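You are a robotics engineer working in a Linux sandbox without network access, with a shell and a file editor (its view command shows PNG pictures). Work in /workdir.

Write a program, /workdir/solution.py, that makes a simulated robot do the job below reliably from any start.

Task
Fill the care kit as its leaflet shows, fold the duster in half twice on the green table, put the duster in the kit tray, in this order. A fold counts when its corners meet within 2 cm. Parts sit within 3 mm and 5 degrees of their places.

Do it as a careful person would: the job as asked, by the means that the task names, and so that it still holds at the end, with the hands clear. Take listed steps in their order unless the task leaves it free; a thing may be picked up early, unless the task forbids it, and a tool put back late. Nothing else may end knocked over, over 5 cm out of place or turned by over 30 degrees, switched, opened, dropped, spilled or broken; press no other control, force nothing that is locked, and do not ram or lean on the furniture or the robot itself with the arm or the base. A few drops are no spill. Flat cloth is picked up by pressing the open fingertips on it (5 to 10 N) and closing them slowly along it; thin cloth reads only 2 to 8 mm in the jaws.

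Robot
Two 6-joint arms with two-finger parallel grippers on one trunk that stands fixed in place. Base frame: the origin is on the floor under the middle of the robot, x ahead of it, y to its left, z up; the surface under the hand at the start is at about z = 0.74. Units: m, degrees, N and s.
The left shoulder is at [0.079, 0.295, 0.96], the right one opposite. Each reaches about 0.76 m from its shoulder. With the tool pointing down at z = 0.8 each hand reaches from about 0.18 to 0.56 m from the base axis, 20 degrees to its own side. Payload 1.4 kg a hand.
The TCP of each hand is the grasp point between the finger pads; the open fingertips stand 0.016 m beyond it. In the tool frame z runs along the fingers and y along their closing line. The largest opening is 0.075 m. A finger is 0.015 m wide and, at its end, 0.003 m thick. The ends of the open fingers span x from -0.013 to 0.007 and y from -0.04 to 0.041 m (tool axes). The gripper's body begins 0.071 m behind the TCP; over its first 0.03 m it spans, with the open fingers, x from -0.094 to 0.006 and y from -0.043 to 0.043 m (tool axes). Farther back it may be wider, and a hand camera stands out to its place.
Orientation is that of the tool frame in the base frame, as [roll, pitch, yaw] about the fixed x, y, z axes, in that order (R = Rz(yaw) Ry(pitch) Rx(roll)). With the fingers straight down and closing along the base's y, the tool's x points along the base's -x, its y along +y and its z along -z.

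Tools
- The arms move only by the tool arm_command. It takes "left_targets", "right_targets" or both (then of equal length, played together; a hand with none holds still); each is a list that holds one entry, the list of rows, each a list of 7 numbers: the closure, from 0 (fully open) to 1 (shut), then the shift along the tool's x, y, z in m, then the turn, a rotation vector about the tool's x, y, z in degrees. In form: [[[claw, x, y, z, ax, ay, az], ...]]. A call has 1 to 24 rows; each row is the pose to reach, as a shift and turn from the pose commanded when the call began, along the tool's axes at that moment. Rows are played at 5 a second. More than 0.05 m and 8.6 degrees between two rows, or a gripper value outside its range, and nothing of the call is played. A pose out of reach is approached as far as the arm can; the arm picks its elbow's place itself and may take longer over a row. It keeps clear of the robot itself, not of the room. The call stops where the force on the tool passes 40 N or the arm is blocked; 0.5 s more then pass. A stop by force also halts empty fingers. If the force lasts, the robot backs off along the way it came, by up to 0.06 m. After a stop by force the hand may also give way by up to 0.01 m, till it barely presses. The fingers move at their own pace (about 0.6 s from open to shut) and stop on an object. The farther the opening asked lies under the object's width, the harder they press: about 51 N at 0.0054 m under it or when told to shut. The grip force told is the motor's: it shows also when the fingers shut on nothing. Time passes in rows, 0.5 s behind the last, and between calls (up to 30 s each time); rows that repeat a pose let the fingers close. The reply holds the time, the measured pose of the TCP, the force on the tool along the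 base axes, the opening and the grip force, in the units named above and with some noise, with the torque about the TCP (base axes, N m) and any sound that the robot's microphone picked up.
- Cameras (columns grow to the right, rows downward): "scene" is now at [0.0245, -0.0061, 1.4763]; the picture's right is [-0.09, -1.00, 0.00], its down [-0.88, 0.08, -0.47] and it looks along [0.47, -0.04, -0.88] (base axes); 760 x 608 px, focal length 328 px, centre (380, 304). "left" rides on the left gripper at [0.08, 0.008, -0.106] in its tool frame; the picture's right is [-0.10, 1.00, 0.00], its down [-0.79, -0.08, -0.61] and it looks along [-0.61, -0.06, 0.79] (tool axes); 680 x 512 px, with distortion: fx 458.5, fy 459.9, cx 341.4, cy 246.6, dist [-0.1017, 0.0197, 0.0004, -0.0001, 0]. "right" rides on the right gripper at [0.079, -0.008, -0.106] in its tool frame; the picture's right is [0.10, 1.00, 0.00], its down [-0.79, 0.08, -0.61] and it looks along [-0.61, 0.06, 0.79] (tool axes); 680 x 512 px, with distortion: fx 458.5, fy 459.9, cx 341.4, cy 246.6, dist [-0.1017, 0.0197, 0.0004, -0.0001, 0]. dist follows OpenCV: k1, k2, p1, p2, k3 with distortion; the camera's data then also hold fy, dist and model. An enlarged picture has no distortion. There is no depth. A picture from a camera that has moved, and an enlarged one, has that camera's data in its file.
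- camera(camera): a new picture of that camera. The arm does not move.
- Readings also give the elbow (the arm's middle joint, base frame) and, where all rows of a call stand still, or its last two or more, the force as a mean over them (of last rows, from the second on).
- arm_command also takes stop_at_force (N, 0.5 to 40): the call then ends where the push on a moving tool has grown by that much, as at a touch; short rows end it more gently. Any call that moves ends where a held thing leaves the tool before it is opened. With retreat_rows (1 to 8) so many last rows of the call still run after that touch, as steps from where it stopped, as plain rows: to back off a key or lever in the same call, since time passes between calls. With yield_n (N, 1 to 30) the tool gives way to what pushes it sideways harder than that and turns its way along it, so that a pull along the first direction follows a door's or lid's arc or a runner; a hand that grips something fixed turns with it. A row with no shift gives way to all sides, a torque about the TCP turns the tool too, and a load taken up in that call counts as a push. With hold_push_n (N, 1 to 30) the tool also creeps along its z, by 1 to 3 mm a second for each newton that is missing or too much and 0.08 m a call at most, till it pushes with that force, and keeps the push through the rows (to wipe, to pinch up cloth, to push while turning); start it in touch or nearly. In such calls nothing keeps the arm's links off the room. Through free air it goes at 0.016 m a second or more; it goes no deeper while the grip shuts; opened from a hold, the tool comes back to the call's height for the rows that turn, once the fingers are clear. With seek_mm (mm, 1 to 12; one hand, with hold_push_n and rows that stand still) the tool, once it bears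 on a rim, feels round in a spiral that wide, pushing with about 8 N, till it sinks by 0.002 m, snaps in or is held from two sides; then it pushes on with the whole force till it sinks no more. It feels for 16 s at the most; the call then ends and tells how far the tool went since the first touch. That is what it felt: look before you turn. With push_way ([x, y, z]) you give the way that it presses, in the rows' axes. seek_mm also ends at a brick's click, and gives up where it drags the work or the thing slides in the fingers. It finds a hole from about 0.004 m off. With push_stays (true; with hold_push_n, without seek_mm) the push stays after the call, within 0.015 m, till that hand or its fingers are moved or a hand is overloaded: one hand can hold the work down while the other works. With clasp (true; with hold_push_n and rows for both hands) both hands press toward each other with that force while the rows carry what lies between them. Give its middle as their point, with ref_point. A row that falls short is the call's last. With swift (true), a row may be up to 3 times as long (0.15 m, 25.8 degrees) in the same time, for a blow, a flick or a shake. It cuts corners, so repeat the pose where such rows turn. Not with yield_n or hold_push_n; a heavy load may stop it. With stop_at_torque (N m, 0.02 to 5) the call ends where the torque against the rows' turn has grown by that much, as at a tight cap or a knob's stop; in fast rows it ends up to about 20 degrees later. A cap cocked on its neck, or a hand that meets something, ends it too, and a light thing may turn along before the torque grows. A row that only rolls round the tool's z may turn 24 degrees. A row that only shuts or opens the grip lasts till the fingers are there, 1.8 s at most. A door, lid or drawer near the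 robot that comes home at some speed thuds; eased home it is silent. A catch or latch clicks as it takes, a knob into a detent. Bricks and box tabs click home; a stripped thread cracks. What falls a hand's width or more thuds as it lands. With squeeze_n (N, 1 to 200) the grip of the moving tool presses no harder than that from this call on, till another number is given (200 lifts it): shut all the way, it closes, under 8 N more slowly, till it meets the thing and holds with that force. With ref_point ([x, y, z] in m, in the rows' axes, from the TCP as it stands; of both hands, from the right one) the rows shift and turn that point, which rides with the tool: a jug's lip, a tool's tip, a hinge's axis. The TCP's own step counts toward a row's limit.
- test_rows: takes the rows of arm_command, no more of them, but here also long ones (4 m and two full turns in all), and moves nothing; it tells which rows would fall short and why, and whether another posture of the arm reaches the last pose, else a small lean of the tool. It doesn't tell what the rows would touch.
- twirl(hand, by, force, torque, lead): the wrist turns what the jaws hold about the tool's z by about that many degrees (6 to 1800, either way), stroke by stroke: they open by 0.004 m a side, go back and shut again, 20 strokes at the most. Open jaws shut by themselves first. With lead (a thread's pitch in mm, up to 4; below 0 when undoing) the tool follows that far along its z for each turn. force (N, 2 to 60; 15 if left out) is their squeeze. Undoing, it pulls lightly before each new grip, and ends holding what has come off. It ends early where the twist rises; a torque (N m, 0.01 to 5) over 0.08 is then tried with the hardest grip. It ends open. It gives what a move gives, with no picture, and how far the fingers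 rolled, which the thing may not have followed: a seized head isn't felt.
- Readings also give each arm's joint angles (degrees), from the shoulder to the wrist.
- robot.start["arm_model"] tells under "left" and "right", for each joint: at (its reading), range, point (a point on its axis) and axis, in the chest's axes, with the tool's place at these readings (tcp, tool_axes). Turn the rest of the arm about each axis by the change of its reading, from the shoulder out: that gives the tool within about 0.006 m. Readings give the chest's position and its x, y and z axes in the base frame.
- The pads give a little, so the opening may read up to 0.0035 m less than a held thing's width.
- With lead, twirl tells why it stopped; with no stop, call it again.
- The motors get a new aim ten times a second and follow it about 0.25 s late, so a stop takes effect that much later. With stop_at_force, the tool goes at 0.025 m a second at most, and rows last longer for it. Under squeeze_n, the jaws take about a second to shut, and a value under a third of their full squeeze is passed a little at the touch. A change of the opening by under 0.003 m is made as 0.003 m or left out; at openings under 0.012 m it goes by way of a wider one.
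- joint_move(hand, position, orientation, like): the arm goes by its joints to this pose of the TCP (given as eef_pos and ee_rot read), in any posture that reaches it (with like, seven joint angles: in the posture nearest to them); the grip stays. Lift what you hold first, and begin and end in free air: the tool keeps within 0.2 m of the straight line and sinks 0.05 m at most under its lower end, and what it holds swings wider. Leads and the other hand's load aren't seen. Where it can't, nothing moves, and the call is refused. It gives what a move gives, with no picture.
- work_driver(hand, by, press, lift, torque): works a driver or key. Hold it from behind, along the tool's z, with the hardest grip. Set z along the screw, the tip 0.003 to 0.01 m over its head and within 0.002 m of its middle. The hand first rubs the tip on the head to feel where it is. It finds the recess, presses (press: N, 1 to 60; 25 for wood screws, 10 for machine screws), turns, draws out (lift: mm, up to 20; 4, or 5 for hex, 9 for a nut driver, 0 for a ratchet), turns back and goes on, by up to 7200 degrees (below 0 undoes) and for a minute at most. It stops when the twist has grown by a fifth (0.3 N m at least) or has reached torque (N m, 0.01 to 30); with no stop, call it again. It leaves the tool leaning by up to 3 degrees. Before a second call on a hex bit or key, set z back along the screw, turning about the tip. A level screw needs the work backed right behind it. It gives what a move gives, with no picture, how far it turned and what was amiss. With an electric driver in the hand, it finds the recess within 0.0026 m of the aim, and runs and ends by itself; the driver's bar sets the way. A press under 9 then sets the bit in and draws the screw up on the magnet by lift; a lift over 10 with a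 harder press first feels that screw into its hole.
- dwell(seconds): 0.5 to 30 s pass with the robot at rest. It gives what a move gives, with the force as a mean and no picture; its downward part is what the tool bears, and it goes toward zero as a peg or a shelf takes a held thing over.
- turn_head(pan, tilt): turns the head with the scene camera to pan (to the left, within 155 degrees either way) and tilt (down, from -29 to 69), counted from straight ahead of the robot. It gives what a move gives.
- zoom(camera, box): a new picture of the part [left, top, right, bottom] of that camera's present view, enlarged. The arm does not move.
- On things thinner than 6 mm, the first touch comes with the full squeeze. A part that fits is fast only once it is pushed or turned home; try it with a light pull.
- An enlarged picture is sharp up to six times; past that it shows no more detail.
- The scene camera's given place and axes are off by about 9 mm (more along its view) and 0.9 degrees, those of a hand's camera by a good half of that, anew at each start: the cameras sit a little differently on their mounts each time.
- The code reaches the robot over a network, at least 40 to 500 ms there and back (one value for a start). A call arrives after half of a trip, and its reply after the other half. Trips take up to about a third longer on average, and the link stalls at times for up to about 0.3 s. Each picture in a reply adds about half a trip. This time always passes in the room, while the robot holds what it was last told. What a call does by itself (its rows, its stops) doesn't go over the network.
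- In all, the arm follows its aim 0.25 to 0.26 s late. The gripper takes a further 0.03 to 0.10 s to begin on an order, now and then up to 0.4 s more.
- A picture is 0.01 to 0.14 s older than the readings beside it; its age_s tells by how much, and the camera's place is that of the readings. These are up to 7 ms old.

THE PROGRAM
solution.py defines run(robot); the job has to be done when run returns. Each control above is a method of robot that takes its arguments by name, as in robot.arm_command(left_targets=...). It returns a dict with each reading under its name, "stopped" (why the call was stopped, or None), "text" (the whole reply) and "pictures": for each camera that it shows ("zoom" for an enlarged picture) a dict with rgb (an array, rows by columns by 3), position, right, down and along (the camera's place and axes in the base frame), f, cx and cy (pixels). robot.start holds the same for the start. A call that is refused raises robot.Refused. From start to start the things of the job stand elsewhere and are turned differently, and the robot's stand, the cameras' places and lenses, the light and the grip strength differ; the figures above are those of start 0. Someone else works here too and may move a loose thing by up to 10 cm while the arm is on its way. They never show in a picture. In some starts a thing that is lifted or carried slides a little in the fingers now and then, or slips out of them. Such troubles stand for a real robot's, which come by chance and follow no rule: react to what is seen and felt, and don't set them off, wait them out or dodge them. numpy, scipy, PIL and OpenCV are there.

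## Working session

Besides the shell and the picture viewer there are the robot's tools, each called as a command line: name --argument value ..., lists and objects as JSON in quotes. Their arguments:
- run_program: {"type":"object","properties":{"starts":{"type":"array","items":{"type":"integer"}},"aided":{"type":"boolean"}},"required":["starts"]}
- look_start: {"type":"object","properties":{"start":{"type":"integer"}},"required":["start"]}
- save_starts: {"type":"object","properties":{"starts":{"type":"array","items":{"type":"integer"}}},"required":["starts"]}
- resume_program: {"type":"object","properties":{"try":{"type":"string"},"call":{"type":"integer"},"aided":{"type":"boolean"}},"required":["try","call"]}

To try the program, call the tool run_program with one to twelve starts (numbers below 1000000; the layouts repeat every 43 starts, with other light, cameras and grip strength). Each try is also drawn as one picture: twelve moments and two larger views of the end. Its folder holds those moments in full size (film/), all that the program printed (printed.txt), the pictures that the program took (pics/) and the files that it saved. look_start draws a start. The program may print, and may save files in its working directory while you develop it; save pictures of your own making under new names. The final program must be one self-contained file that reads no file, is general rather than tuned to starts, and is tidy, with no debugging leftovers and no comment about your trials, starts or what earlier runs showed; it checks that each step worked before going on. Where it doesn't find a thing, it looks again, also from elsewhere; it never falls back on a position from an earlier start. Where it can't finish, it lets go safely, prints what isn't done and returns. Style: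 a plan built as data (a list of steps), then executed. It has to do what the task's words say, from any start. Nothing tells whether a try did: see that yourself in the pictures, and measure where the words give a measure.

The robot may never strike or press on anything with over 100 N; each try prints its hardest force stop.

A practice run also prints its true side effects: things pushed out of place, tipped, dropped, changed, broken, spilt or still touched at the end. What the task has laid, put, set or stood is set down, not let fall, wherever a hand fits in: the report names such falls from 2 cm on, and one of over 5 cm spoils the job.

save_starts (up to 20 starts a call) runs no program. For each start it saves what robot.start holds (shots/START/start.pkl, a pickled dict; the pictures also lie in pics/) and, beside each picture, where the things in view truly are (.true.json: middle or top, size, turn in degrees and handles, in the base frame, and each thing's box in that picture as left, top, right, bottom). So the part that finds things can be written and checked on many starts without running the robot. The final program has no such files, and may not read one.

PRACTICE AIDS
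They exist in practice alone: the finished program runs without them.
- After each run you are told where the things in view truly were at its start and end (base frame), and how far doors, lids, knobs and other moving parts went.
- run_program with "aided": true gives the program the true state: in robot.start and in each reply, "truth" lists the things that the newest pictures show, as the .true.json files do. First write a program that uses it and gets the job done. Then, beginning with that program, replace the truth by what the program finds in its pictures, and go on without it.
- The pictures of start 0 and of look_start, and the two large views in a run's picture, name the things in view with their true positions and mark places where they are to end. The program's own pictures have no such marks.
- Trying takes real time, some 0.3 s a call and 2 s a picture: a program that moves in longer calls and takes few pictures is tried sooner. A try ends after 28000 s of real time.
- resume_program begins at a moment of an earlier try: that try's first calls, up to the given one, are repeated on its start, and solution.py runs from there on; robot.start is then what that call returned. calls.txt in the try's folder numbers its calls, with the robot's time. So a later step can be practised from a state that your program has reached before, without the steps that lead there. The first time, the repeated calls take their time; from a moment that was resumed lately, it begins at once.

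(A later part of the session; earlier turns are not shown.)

View /workdir/pics/m.png

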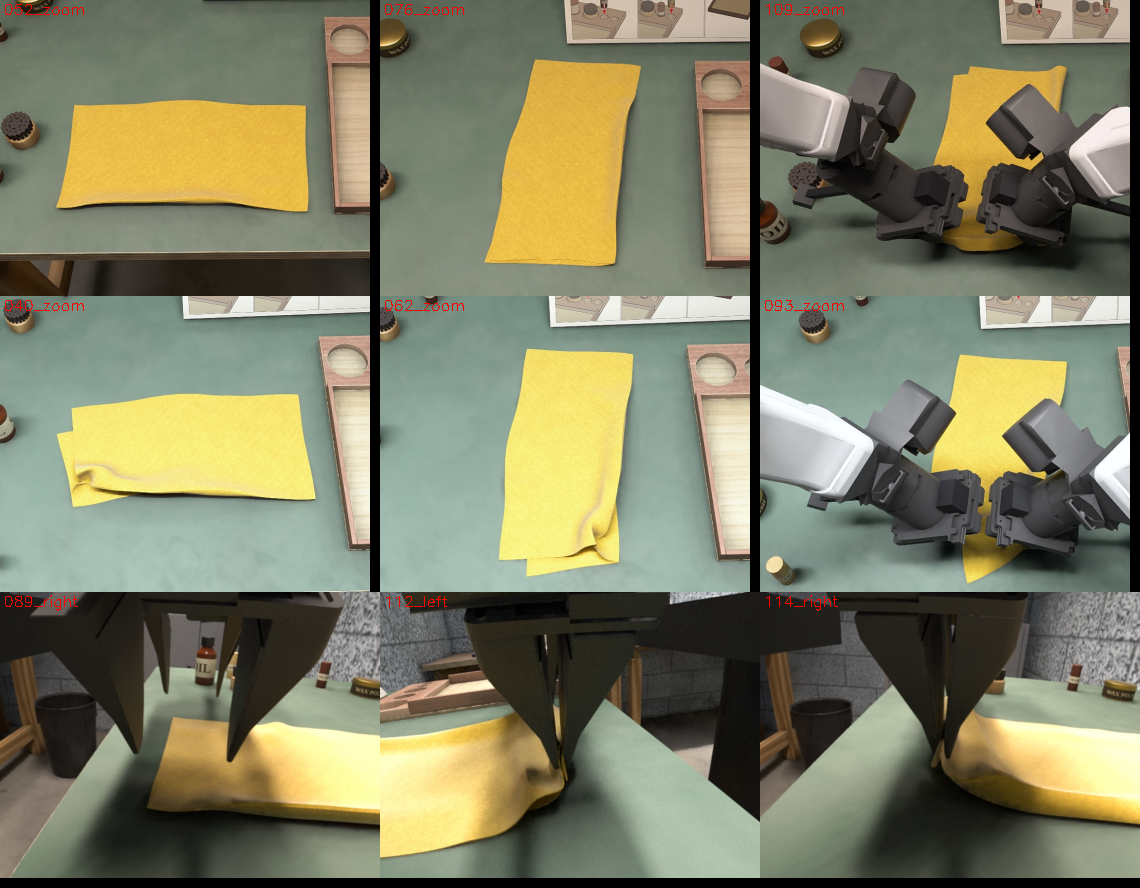

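```bash
cd /workdir && wc -l src/*.py dev/*.py && cat src/i_cloth.py
```

```text
    11 src/a_head.py
   124 src/b_geom.py
   143 src/c_view.py
   148 src/d_things.py
   137 src/d_tray.py
   282 src/e_arm.py
   175 src/g_cell.py
   315 src/h_kit.py
   198 src/i_cloth.py
   191 src/j_fold.py
    89 dev/base.py
    21 dev/cb.py
     7 dev/cc.py
    21 dev/cd.py
    18 dev/ce.py
    53 dev/devx.py
    22 dev/e1.py
    41 dev/e2.py
    18 dev/e3.py
    12 dev/e4.py
    38 dev/e5.py
    18 dev/endp.py
    38 dev/ka.py
    17 dev/kb.py
    25 dev/kin0.py
    21 dev/lib.py
    15 dev/mont.py
    29 dev/nip.py
    11 dev/pick.py
    16 dev/rep.py
    18 dev/t1.py
     9 dev/t10.py
    20 dev/t11.py
    47 dev/t12.py
    46 dev/t13.py
    28 dev/t14.py
     9 dev/t15.py
    26 dev/t16.py
    29 dev/t2.py
    33 dev/t20.py
     5 dev/t21.py
    18 dev/t22.py
    38 dev/t23.py
    22 dev/t24.py
    15 dev/t25.py
    10 dev/t3.py
     6 dev/t30.py
    15 dev/t31.py
    21 dev/t32.py
    14 dev/t33.py
    46 dev/t4.py
    14 dev/t40.py
    38 dev/t41.py
    19 dev/t42.py
    18 dev/t43.py
    17 dev/t44.py
    12 dev/t45.py
     5 dev/t46.py
    30 dev/t47.py
    33 dev/t5.py
    10 dev/t50.py
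    14 dev/t51.py
    11 dev/t6.py
    20 dev/t60.py
    14 dev/t61.py
    12 dev/t7.py
     8 dev/t8.py
    21 dev/t9.py
    25 dev/tilt.py
    55 dev/vis.py
    45 dev/x1.py
    15 dev/x10.py
     5 dev/x11.py
    15 dev/x12.py
     6 dev/x13.py
     7 dev/x14.py
     6 dev/x15.py
     4 dev/x16.py
     4 dev/x17.py
     5 dev/x18.py
     6 dev/x19.py
    37 dev/x2.py
     4 dev/x20.py
     4 dev/x21.py
     4 dev/x22.py
     4 dev/x23.py
    68 dev/x3.py
    65 dev/x4.py
    29 dev/x5.py
    16 dev/x6.py
     5 dev/x7.py
    27 dev/x8.py
     4 dev/x9.py
    77 dev/xc.py
   212 dev/xd.py
    73 dev/xe.py
    34 dev/xf.py
    45 dev/xg.py
    34 dev/xh.py
    40 dev/xi.py
    52 dev/xj.py
    29 dev/xk.py
    42 dev/xl.py
     4 dev/y1.py
   124 dev/ya.py
    69 dev/yb.py
    37 dev/yc.py
    73 dev/yd.py
    57 dev/ye.py
    59 dev/yf.py
    85 dev/yg.py
    20 dev/yh.py
    33 dev/yi.py
    29 dev/yj.py
    40 dev/yk.py
    47 dev/yl.py
    33 dev/ym.py
    68 dev/yn.py
    37 dev/yo.py
    50 dev/yp.py
    30 dev/yq.py
    23 dev/yr.py
    39 dev/ys.py
    81 dev/za.py
    42 dev/zb.py
    35 dev/zc.py
    61 dev/zz.py
  5304 total

# ---------------------------------------------------------------- handling cloth

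TIP = np.array([0.005, 0.0, 0.016])
AHEAD, LEFT = np.eye(3)[:2]

# How a pinch begins: the opening, the push, and at an edge how far outside it one finger stands and how much higher the other.
Pinch = namedtuple("Pinch", "opening force outside rise advance level_to")


def toward(degrees):
    return about_z(degrees)[:, 0]


def hand_at(tip, heading, lean, tilt=0.0):
    """The pose with the fingertips at a place. Tilt swings the tips to the left of the heading."""
    return placing(TIP, tip, turned(toward(heading) * np.radians(tilt)) @ attitude(heading, lean))


def roomiest(cell, arm, poses):
    """Of poses in order of preference, the first that leaves room for the hand and its arm, else the best."""
    best = -np.inf, None
    for pose in poses:
        room = min(room_for(arm, pose), clearance(cell, pose.outward(HAND)))
        best = max(best, (room, pose), key=lambda option: option[0])
        if room > 0.006:
            break
    if best[0] < 0.006: print('   tight', mm(best[0])) #D
    if best[0] < -0.012:
        raise Trouble(f"the duster lies where the {arm.name} hand has no room")
    return best[1]


def level_hand(cell, arm, tip, heading, lean, turns=0):
    """A pose with a level closing line, as near to this heading and lean as there is room for."""
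    options = sorted((more + 1.3 * abs(turn), more, turn) for more in range(0, 39 - lean, 3) for turn in range(-turns, turns + 1, 5))
    return roomiest(cell, arm, (hand_at(tip, heading + turn, lean + more) for _, more, turn in options))


def facing(cell, middle, across, half, lean, tilt):
    """Both hands facing each other, their tips swung ahead by as near to the tilt as each has room for."""
    swings = sorted(range(-45, 46, 3), key=lambda swing: abs(swing - tilt))
    return {arm: roomiest(cell, arm, (hand_at(middle + across * half * arm.side, bearing(-across * arm.side), lean, swing * arm.side)
                                      for swing in swings)) for arm in cell.arms}


def follow(cell, way, step):
    if not cell.move({arm: [poses[arm] for poses in way] for arm in way[0]}, step, limp=True):
        raise Trouble(f"a hand was stopped: {cell.stopped}")


def press(cell, rows, force):
    down = np.mean([arm.reading.axes.T @ -UP for arm in rows], 0)
    if not cell.play(rows, limp=True, hold_push_n=force, push_way=down.tolist()):
        raise Trouble(f"a hand was stopped: {cell.stopped}")


def edge_pose(cell, arm, edge, inward, heading, lean, grip):
    """The pose to pinch all layers at a point of an edge: one finger stands on the table outside it, the other on the cloth."""
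    tip = at_height(edge + inward * (grip.opening / 2 - grip.outside), TABLE_Z + grip.rise / 2)
    return level_hand(cell, arm, tip, heading, lean).turned_about(tip, turned(np.cross(inward, UP) * grip.rise / grip.opening))


def hover(cell, poses, opening):
    """Brings the fingertips from anywhere to a little above their poses, and sees that the duster is still there."""
    cell.grip(list(poses), opening)
    for arm, pose in poses.items():
        cell.travel(arm, arm.drawn_in(pose.shifted(-pose.axes[:, 2] * 0.06)))
    follow(cell, [{arm: pose.shifted(UP * 0.028) for arm, pose in poses.items()}], 0.012)
    points, tangents = cell.rim
    view = cell.from_head(points.mean(0), 0.27)
    bare = sample(greenness(view), view.project(points + np.cross(UP, tangents) * 0.008)[None]).mean()
    print('   bare', round(float(bare), 3)) #D
    if bare > 0.12:
        raise Trouble("the duster is no longer where it was")


def touch(cell, poses):
    low = {arm: pose.shifted(UP * 0.005) for arm, pose in poses.items()}
    follow(cell, [{arm: pose.shifted(UP * 0.015) for arm, pose in low.items()}, low], 0.012)
    cell.settle(low)


def bear_down(cell, arms, force):
    """Lowers the hands by small steps until each of them presses with a force."""
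    for count in range(24):
        missing = {arm: force - arm.force[2] for arm in arms if abs(force - arm.force[2]) > 1.5}
        if not missing:
            print('   bore', count, [a.force.round().tolist() for a in arms]) #D
            return
        cell.play({arm: [(arm.reading.shifted(-UP * 0.00017 * newtons), arm.opening)] for arm, newtons in missing.items()})
    raise Trouble("the fingertips did not come to press on the duster")


def pinch(cell, poses, grip, inward=np.zeros(3), outward=np.zeros(3)):
    """Presses the open fingertips on the cloth and closes them slowly along it.

    At an edge the hands move in as they close, so the finger on the cloth drags little, and they keep the other on the table.
    """
    def row(arm, width):
        closed = grip.opening - width
        turn = turned(np.cross(inward, UP) * grip.rise * (1 / max(width, grip.level_to) - 1 / grip.opening))
        shift = inward * grip.advance * closed + outward * arm.side * min(1.0, 2 * closed / grip.opening)
        return arm.reading.turned_about(arm.reading.outward(TIP), turn).shifted(shift), width

    touch(cell, poses)
    bear_down(cell, poses, grip.force)
    openings = np.r_[np.linspace(grip.opening, 0, int(grip.opening / 0.0036) + 1)[1:], 0.0, 0.0]
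    cell.play({arm: [row(arm, width) for width in openings] for arm in poses}, limp=True)
    print('   pinch', [(ints(a.pose.outward(TIP) - p.outward(TIP)), mm(a.width), round(a.squeeze), round(a.force[2])) for a, p in poses.items()]) #D


def holds_cloth(arm):
    return 0.001 < arm.width < 0.014


def check_hold(arms):
    for arm in arms:
        if not holds_cloth(arm):
            raise Trouble(f"the duster is not in the {arm.name} hand")


def let_go(cell, arms, opening, way):
    """Opens a little, and takes the fingers off the cloth along the given shifts."""
    cell.grip(arms, opening, int(opening / 0.005), limp=True)
    follow(cell, [{arm: arm.drawn_in(arm.pose.shifted(shift - arm.pose.axes[:, 2] * back)) for arm in arms} for back, shift in way], 0.008)


def withdraw(cell, arms):
    """Takes empty hands up, apart and aside."""
    apart = unit(flat(cell.left.pose.at - cell.right.pose.at)) * 0.03 + LEFT * 0.05
    follow(cell, [{arm: arm.drawn_in(arm.pose.shifted(UP * 0.03 + apart * arm.side * (len(arms) - 1))) for arm in arms}], 0.03)
    for arm in sorted(arms, key=lambda arm: arm.pose.at[0]):
        cell.park(arm)


def slide(cell, way, opening):
    """Presses fingertips lightly on the cloth and takes them along a way, which all its layers follow."""
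    hover(cell, way[0], opening)
    touch(cell, way[0])
    press(cell, {arm: [(arm.reading, opening)] * 7 for arm in way[0]}, 3)
    sunk_by = {arm: UP * (arm.pose.outward(TIP) - pose.outward(TIP)) for arm, pose in way[0].items()}
    press(cell, {arm: [(arm.aim(poses[arm].shifted(shift)), opening) for poses in way[1:] + way[-1:] * 2]
                 for arm, shift in sunk_by.items()}, 3)
    follow(cell, [{arm: arm.pose.shifted(UP * 0.04) for arm in sunk_by}], 0.01)
    withdraw(cell, list(sunk_by))


def lie_of_duster(cell):
    """Looks at the duster. Returns its corners, its middle, the way across it to the left and the way along it."""
    cell.survey_duster()
    corners = duster_corners(cell.rim)
    across = unit(flat(corners[0] + corners[3] - corners[1] - corners[2]))
    along = unit(flat(corners[2] + corners[3] - corners[0] - corners[1]))
    return corners, at_height(corners.mean(0), TABLE_Z), across, along


def rim_point(cell, at, inward):
    """Where a line through a point enters the duster's outline."""
    points = cell.rim[0] - at
    return at_height(at + inward * (points[np.abs(points @ np.cross(UP, inward)) < 0.01] @ inward).min(), TABLE_Z)


def glance(cell, arm):
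    """Looks with a hand's camera. Returns a function that tells of spots on the table: 1 duster, 0 bare, NaN hidden."""
    def cover(spots):
        pixels = view.project(spots)
        return np.where(view.shows(pixels), sample(image, pixels)[..., 0], np.nan)

    view = cell.from_hand(arm)
    view = view.placed(*arm.camera(view, arm.bias))
    warm = np.maximum(np.clip((view.tones[..., 1] - view.tones[..., 2] - 0.15) / 0.1, 0, 1), view.smooth[..., 0] > 250)
    image = np.where(arm.free_of_hand(view) > 0.5, warm, np.nan).astype(np.float32)
    return cover


def grid(at, first, first_range, second, second_range, pitch=0.001):
    a, b = (np.arange(*span, pitch) for span in (first_range, second_range))
    return at_height(at, DUSTER_Z) + a[:, None, None] * first + b[:, None] * second


def edge_seen(cover, near, inward, reach=0.025):
    """Where a line through a point is seen to enter the duster, or None."""
    spots = grid(near, inward, (-reach, reach), np.cross(UP, inward), (-0.002, 0.0021), 0.0005)
    shown = cover(spots).mean(1)
    steps = np.flatnonzero((shown[:-1] < 0.5) & (shown[1:] >= 0.5))
    return spots[steps[0]:steps[0] + 2].mean((0, 1)) if len(steps) else None


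def corner_seen(cover, near, first, second, reach):
    """The duster's corner that points between two directions."""
    spots = grid(near, first, (-reach, reach), second, (-reach, reach))
    spots = spots[largest_patch(cover(spots) > 0.5)]
    if len(spots) > 100:
        corner = spots[(spots @ (first + second)).argmax()]
        if cover(grid(corner, first, (0.003, 0.006), second, (0.003, 0.006))).mean() < 0.2:
            return corner
    raise Trouble("the duster's corner was not seen")
```

```bash
cd /workdir && cat src/j_fold.py && cat dev/cb.py dev/cc.py
```

```text
# ---------------------------------------------------------------- folding and stowing the duster

MIDDLE_PINCH = Pinch(0.037, 8, 0.0, 0.0, 0.0, 0.037)
END_PINCH = Pinch(0.048, 10, 0.006, 0.0014, 0.3, 0.048)
STACK_PINCH = Pinch(0.058, 9, 0.006, 0.003, 0.0, 0.022)
END_LEAN, HEM, LAYING_TILT = 28, 0.029, -25
COMPARTMENT, COMPARTMENT_SIZE = np.array([-0.041, 0.0, TRAY_FLOOR]), np.array([0.222, 0.224])


def fold_across(cell):
    """Lifts the duster by its middle line until both halves hang, and lays them down toward the robot."""
    def hands(at, tilt, line=LEFT):
        return facing(cell, at, line, half, 16, tilt)

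    corners, middle, across, _ = lie_of_duster(cell)
    half = norm(corners[0] + corners[3] - corners[1] - corners[2]) / 4 - 0.025
    end = np.array([np.clip(0.35, cell.table[0] - 0.258, cell.table[0] - 0.178), max(0.0, cell.table[1] + 0.045), TABLE_Z + 0.008])
    top = at_height(end + AHEAD * 0.21, TABLE_Z + 0.175)
    poses = {arm: level_hand(cell, arm, middle + across * half * arm.side, bearing(-across * arm.side), 16, 35) for arm in cell.arms}
    hover(cell, poses, MIDDLE_PINCH.opening)
    pinch(cell, poses, MIDDLE_PINCH)
    check_hold(cell.arms)
    half = norm(cell.left.pose.outward(TIP) - cell.right.pose.outward(TIP)) / 2 + 0.001
    follow(cell, [{arm: arm.pose.shifted(UP * 0.03) for arm in cell.arms},
                  hands(at_height(middle * 0.7 + top * 0.3, top[2]), 0, across), hands(top, 12)], 0.02)
    follow(cell, [hands((top + end) / 2 + (0.01, 0, -0.008), 18), hands(end + (0.02, 0, 0.006), 30), hands(end, 30)], 0.012)
    let_go(cell, cell.arms, 0.022, [(0.012, AHEAD * -0.003), (0.05, AHEAD * -0.006)])
    withdraw(cell, cell.arms)


def turn_strip(cell):
    """Turns the folded strip with two fingertips until it runs away from the robot, its open side to the left."""
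    def hand(arm, share):
        tip = middle + (goal - middle) * (min(1.0, 1.5 * share), np.clip(2 * share - 1, 0, 1), 0.0)
        tip = tip - arm.side * toward(turn * (1 - share) - 15) * (0.1 + 0.002 * share)
        straight = arm.heading_to(tip)
        heading = 0.45 * straight - 0.55 * 90 * arm.side
        poses = [hand_at(tip, np.interp(lean, (34, 48), (heading, straight)), lean) for lean in range(22, 45)]
        return next((pose for pose in poses if arm.reaches(pose, 0.015)), hand_at(tip, straight, 44))

    corners, middle, across, along = lie_of_duster(cell)
    turn = bearing(along if norm(corners[3] - corners[0]) > norm(corners[1] - corners[0]) else -across)
    goal = np.array([max(0.398, cell.table[0] - 0.105), max(0.0, cell.table[1] + 0.025), TABLE_Z])
    shares = np.linspace(0, 1, 5 + int(max(abs(turn) / 5, norm(goal - middle) / 0.008)))
    slide(cell, [{arm: hand(arm, share) for arm in cell.arms} for share in shares], 0.0)


def take_near_end(cell, corners, along, across):
    """Pinches both layers at both near corners of the strip. Returns how far the open corner stands out beside the left hand."""
    def poses_for(arms):
        return {arm: edge_pose(cell, arm, edges[arm], along, bearing(-across * arm.side), END_LEAN, grip) for arm in arms}

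    def caught(arm):
        left_behind = glance(cell, arm)(grid(edges[arm], along, (0.003, 0.016), across, (-0.008, 0.008))) > 0.5
        print('   left behind', arm.name, round(left_behind.mean(), 2), ints(arm.pose.outward(TIP) - edges[arm])); tag(cell, f'{arm.name}lift{len(V.setdefault("n", []))}') #D
        return holds_cloth(arm) and left_behind.mean() < 0.2

    corner, grip = corners[0], END_PINCH
    grip = grip._replace(**V.get('end', {})) #D
    edges = {cell.left: rim_point(cell, corner - across * 0.014, along), cell.right: rim_point(cell, corners[1] + across * 0.018, along)}
    hover(cell, poses_for(cell.arms), grip.opening)
    empty = cell.arms
    for _ in range(3):
        for arm in empty:
            cover = glance(cell, arm)
            tag(cell, f'{arm.name}hover{len(V.setdefault("n", []))}') #D
            if arm is cell.left:
                corner = corner_seen(cover, corner, -along, across, 0.03)
            edge = edge_seen(cover, corner - across * 0.014 if arm is cell.left else edges[arm], along)
            print('   edge', arm.name, edge is not None and ints(edge - edges[arm]), 'corner', ints(corner - corners[0])) #D
            edges[arm] = edges[arm] if edge is None else edge
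        pinch(cell, poses_for(empty), grip, along, across * 0.005)
        D = cloth(cell, 'pinched', corner + along * .16, .25); print('  pinched far', ints((D[2] - D[1])[:2]), 'moved', ints((D[1] - corners[3])[:2])) #D
        low = {arm: arm.pose.shifted(UP * 0.004) for arm in cell.arms}
        ahead = max(0.024 - (pose.outward(TIP) - edges[arm]) @ along for arm, pose in low.items())
        follow(cell, [{arm: pose.shifted(UP * 0.022 + along * max(ahead, 0.004)) for arm, pose in low.items()}], 0.008)
        empty = [arm for arm in cell.arms if not caught(arm)]
        D = cloth(cell, 'lifted', corner, .1); print('  held', rel(D[NEAR], cell.left.pose.outward(TIP), along, across), 'far', ints((D[2] - D[1])[:2])); V['n'].append(1) #D
        if not empty:
            return (corner - cell.left.pose.outward(TIP)) @ across
        follow(cell, [low], 0.008)
        grip = grip._replace(rise=grip.rise + 0.0005)
        let_go(cell, empty, grip.opening, [(0.0, UP * 0.025)])
    raise Trouble("the fingers did not catch both layers of the duster")


def far_end(cell, near, along, across):
    """The strip's far open corner and the way along its far edge to the left, as the left hand's camera sees them."""
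    cover = glance(cell, cell.left)
    corner = corner_seen(cover, near, along, across, 0.06)
    points = [edge_seen(cover, corner - across * way, -along) for way in np.arange(0.01, 0.125, 0.005)]
    points = np.array([point - corner for point in points if point is not None])
    print('   far edge points', len(points)); tag(cell, 'far') #D
    if len(points) < 8:
        return corner, across
    skew, offset = stats.theilslopes(points @ along, points @ across)[:2]
    return corner + along * offset, unit(across + along * np.clip(skew, -0.1, 0.1))


def fold_lengthwise(cell):
    """Lays the strip's near end over on its far end.

    The pinch leaves the hem standing up. So the hands take it anew by its faces, bend it back, and lay it down again.
    """
    def hands(ahead, height, tilt):
        return facing(cell, end + along * ahead + UP * height, across, half, END_LEAN, tilt)

    corners, _, _, along = lie_of_duster(cell)
    across = np.cross(UP, along)
    beside = take_near_end(cell, corners, along, across)
    left, right = (at_height(arm.pose.outward(TIP), TABLE_Z) for arm in cell.arms)
    start, half = (left + right) / 2, (left - right) @ across / 2
    end = start + along * (max(0.378, cell.table[0] - 0.143, min(cell.table[0] - 0.121, 0.43)) - start[0]) / along[0]
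    back = (start - end) @ along
    follow(cell, [hands((back - 0.125) / 2, 0.095, 10), hands(-0.125, 0.17, 12)], 0.015)
    follow(cell, [hands(-0.1, 0.135, 5), hands(-0.07, 0.075, LAYING_TILT * 0.7), hands(-0.04, 0.03, LAYING_TILT),
                  hands(-0.015, 0.016, LAYING_TILT), hands(0.0, 0.012, LAYING_TILT)], 0.012)

    cell.grip(cell.arms, 0.026, 4, limp=True)
    cell.left.opening = cell.right.opening = 0.044
    follow(cell, [hands(0.011, 0.014, LAYING_TILT / 2), hands(0.018, 0.014, 0)], 0.005)
    cell.settle(hands(0.018, 0.008, 0), 0.001, 2)
    cell.grip(cell.arms, 0.0, 8, limp=True)
    cell.grip(cell.arms, 0.0, limp=True)
    check_hold(cell.arms)
    corner, far_edge = far_end(cell, end + along * 0.06 + across * (half + 0.015), along, across)
    D = cloth(cell, 'regrip', end, .13); print('  regrip', mm([a.width for a in cell.arms]), 'held', rel(D[NEAR], cell.left.pose.outward(TIP), along, across), 'beside', mm(beside), 'far', rel(D[FAR], end + across * half, along, across)) #D
    end = at_height(corner - along * 0.06 - across * (half + beside), TABLE_Z)
    follow(cell, [hands(0.008, 0.03, 0), hands(-0.028, 0.035, LAYING_TILT * 0.4), hands(-0.047, 0.022, LAYING_TILT),
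                  hands(-0.047, 0.01, LAYING_TILT)], 0.008)
    follow(cell, [hands(-0.047, 0.04, LAYING_TILT / 2), hands(-0.005, 0.042, 0)], 0.012)

    with suppress(Trouble):
        corner, far_edge = far_end(cell, corner, along, across)
    D = cloth(cell, 'look', end, .13); print('  look', rel(D[FAR], end + across * half, along, across), 'seen', rel(corner[None], end + across * half, along, across), 'skew', round(bearing(far_edge) - bearing(across), 1)) #D
    across, along = far_edge, np.cross(far_edge, UP)
    Z = V.get('Z', .028) #D
    end = at_height(corner - along * HEM - across * (half + beside - 0.008), TABLE_Z)
    follow(cell, [hands(-0.025, Z + 0.014, LAYING_TILT / 2), hands(-0.01, Z + 0.006, LAYING_TILT), hands(0.0, Z, LAYING_TILT)], 0.01)
    cell.settle(hands(0.0, Z, LAYING_TILT), 0.0015, 2)
    D = cloth(cell, 'relaid', end, .13); glance(cell, cell.left); tag(cell, 'relaidh'); print('  relaid', rel(D, at_height(cell.left.pose.outward(TIP), TABLE_Z), along, across), 'tip', ints(cell.left.pose.outward(TIP) - end - across * half), 'tilt', round(np.degrees(np.arcsin(cell.left.pose.axes[2, 1])))) #D
    let_go(cell, cell.arms, 0.036, [(0.0, UP * 0.03 + along * 0.006)])
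    withdraw(cell, cell.arms)


def take_square(cell, arm, from_fold):
    """Pinches all four layers at the folded duster's closed right side. Returns its middle and the way across it, or None."""
    corners, middle, across, _ = lie_of_duster(cell)
    along = np.cross(across, UP)
    edge = rim_point(cell, corners[1] + along * from_fold, across)
    grip = STACK_PINCH._replace(**V.get('stack', {})) #D
    pose = edge_pose(cell, arm, edge, across, bearing(along), 4, grip)
    hover(cell, {arm: pose}, grip.opening)
    pinch(cell, {arm: pose}, grip, across)
    state(cell, 'nipped', middle, .13) #D
    low = arm.pose
    follow(cell, [{arm: arm.drawn_in(low.shifted(UP * 0.03))}], 0.008)
    left_behind = glance(cell, arm)(grid(edge, across, (0.004, 0.016), along, (0.0, 0.02))) > 0.5
    tag(cell, 'nip'); print('   nip', round(left_behind.mean(), 2), mm(arm.width)) #D
    if holds_cloth(arm) and left_behind.mean() < V.get('lb', 0.6):
        return low.outward(TIP) - middle, pose, along
    follow(cell, [{arm: low.shifted(UP * 0.004)}], 0.008)
    let_go(cell, [arm], 0.04, [(0.012, UP * 0), (0.05, UP * 0)])
    withdraw(cell, [arm])
    return None


def stow(cell):
    """Takes the folded duster by its closed right side and draws it low over the tray's wall."""
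    def hand(at):
        return {arm: arm.drawn_in(placing(TIP, at, turn @ pose.axes))}

    cell.survey_tray()
    arm, tray = cell.right, level_pose(cell.tray)
    for from_fold in (V.get('off', 0.06), 0.1, 0.035):
        hold = take_square(cell, arm, from_fold)
        if hold is not None:
            break
    else:
        raise Trouble("the fingers did not catch all layers of the duster")
    offset, pose, along = hold
    turn, left, H = about_z(bearing(tray.axes[:, 0]) - bearing(along)), tray.axes[:, 1], V.get('H', 0.06)
    start, goal = at_height(arm.pose.outward(TIP), TABLE_Z), tray.outward(COMPARTMENT + (0.01, 0, 0)) + turn @ flat(offset)
    over = goal + left * 0.8 * H + UP * (H - 0.005)
    follow(cell, [hand(start + UP * H * 0.8 - left * 0.01), hand(start + UP * H - left * 0.03), hand(over)], 0.008)
    state(cell, 'across', tray.outward(COMPARTMENT + LEFT * .07), .17) #D
    follow(cell, [hand(goal + left * (0.8 * height - 0.006) + UP * height) for height in (0.035, 0.016, 0.008)], 0.008)
    let_go(cell, [arm], 0.04, [(0.012, UP * 0), (0.05, UP * 0)])
    withdraw(cell, [arm])

V={}; NEAR,FAR=[0,3],[1,2]
def ints(v): return str((np.asarray(v)*1e3).round().astype(int).tolist()).replace(' ','')
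def spread(C): return mm(max(norm(p-q) for p in C for q in C))
def cloth(c,tg,at=None,w=.25):
    T=shot(c,c.rim[0].mean(0) if at is None else at,w); t=[t for t in T if t['name']=='duster'][0]; c.top=round((t['top_z']-.74)*1e3); c.open=t['lies_open']; tag(c,tg)
    return to_map(c,t['own_corners'])
def state(c,tg,at,w=.15):
    D=cloth(c,tg,at,w); print(' ',tg,'top',c.top,'S',spread(D),ints(D[1:]-D[0])); return D
def ready_cloth(robot):
    c,s=ready(robot); c.survey_tray(); c.seated=set(PARTS); c.parts={p:standing(hole_floor(c.tray,p)) for p in PARTS}; return c,s
def rel(D,o,n,u): return ints(np.c_[(D-o)@n,(D-o)@u,D[:,2]-o[2]])
def shape(c):
    c.survey_duster(); P=c.rim[0][:,:2].astype(np.float32); K=duster_corners(c.rim); (x,y),(a,b),t=cv2.minAreaRect(P*1000)
    return f'sides {ints(norm(K-np.roll(K,-1,0)))} box {a:.0f}x{b:.0f} fill {cv2.contourArea(P*1000)/a/b:.2f} at {x:.0f},{y:.0f}'
def gaps(c,tg):
    s=shape(c); C=cloth(c,tg); print(tg,'GAPS',ints((C[3]-C[0])[:2]),ints((C[2]-C[1])[:2]),'angle',round(bearing(C[1]+C[2]-C[0]-C[3])),s)
def whole(c):
    fold_across(c); gaps(c,'fold1'); turn_strip(c); gaps(c,'turned')
    fold_lengthwise(c); print(shape(c)); state(c,'FOLD2',c.rim[0].mean(0),.13)
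    stow(c); print(shape(c)); T=level_pose(c.tray); state(c,'TRAY',T.outward(COMPARTMENT),.17); P=T.inward(c.rim[0])-COMPARTMENT; print('  in tray',ints(P.min(0)[:2]),ints(P.max(0)[:2]))
def experiment(robot):
    c,s=ready_cloth(robot)
    A,B=dict(end=dict(opening=.048)),dict(end=dict(opening=.045))
    K,N=dict(stack=dict(level_to=.022)),dict(stack=dict(level_to=.058))
    V.update({14:{**A,**N,'off':.06},28:{**B,**K,'off':.06},10:{**A,**K,'off':.08},22:{**B,**N,'off':.08},0:{**B,**N,'off':.06},9:{**A,**K,'off':.06},
              16:{**A,**K,'off':.06},8:{**A,**N,'off':.08},21:{**B,**K,'off':.08},1:{**B,**N,'off':.06},29:{**B,**K,'off':.06},34:{**A,**N,'off':.06}}[s]); print('V',V)
    whole(c)
```

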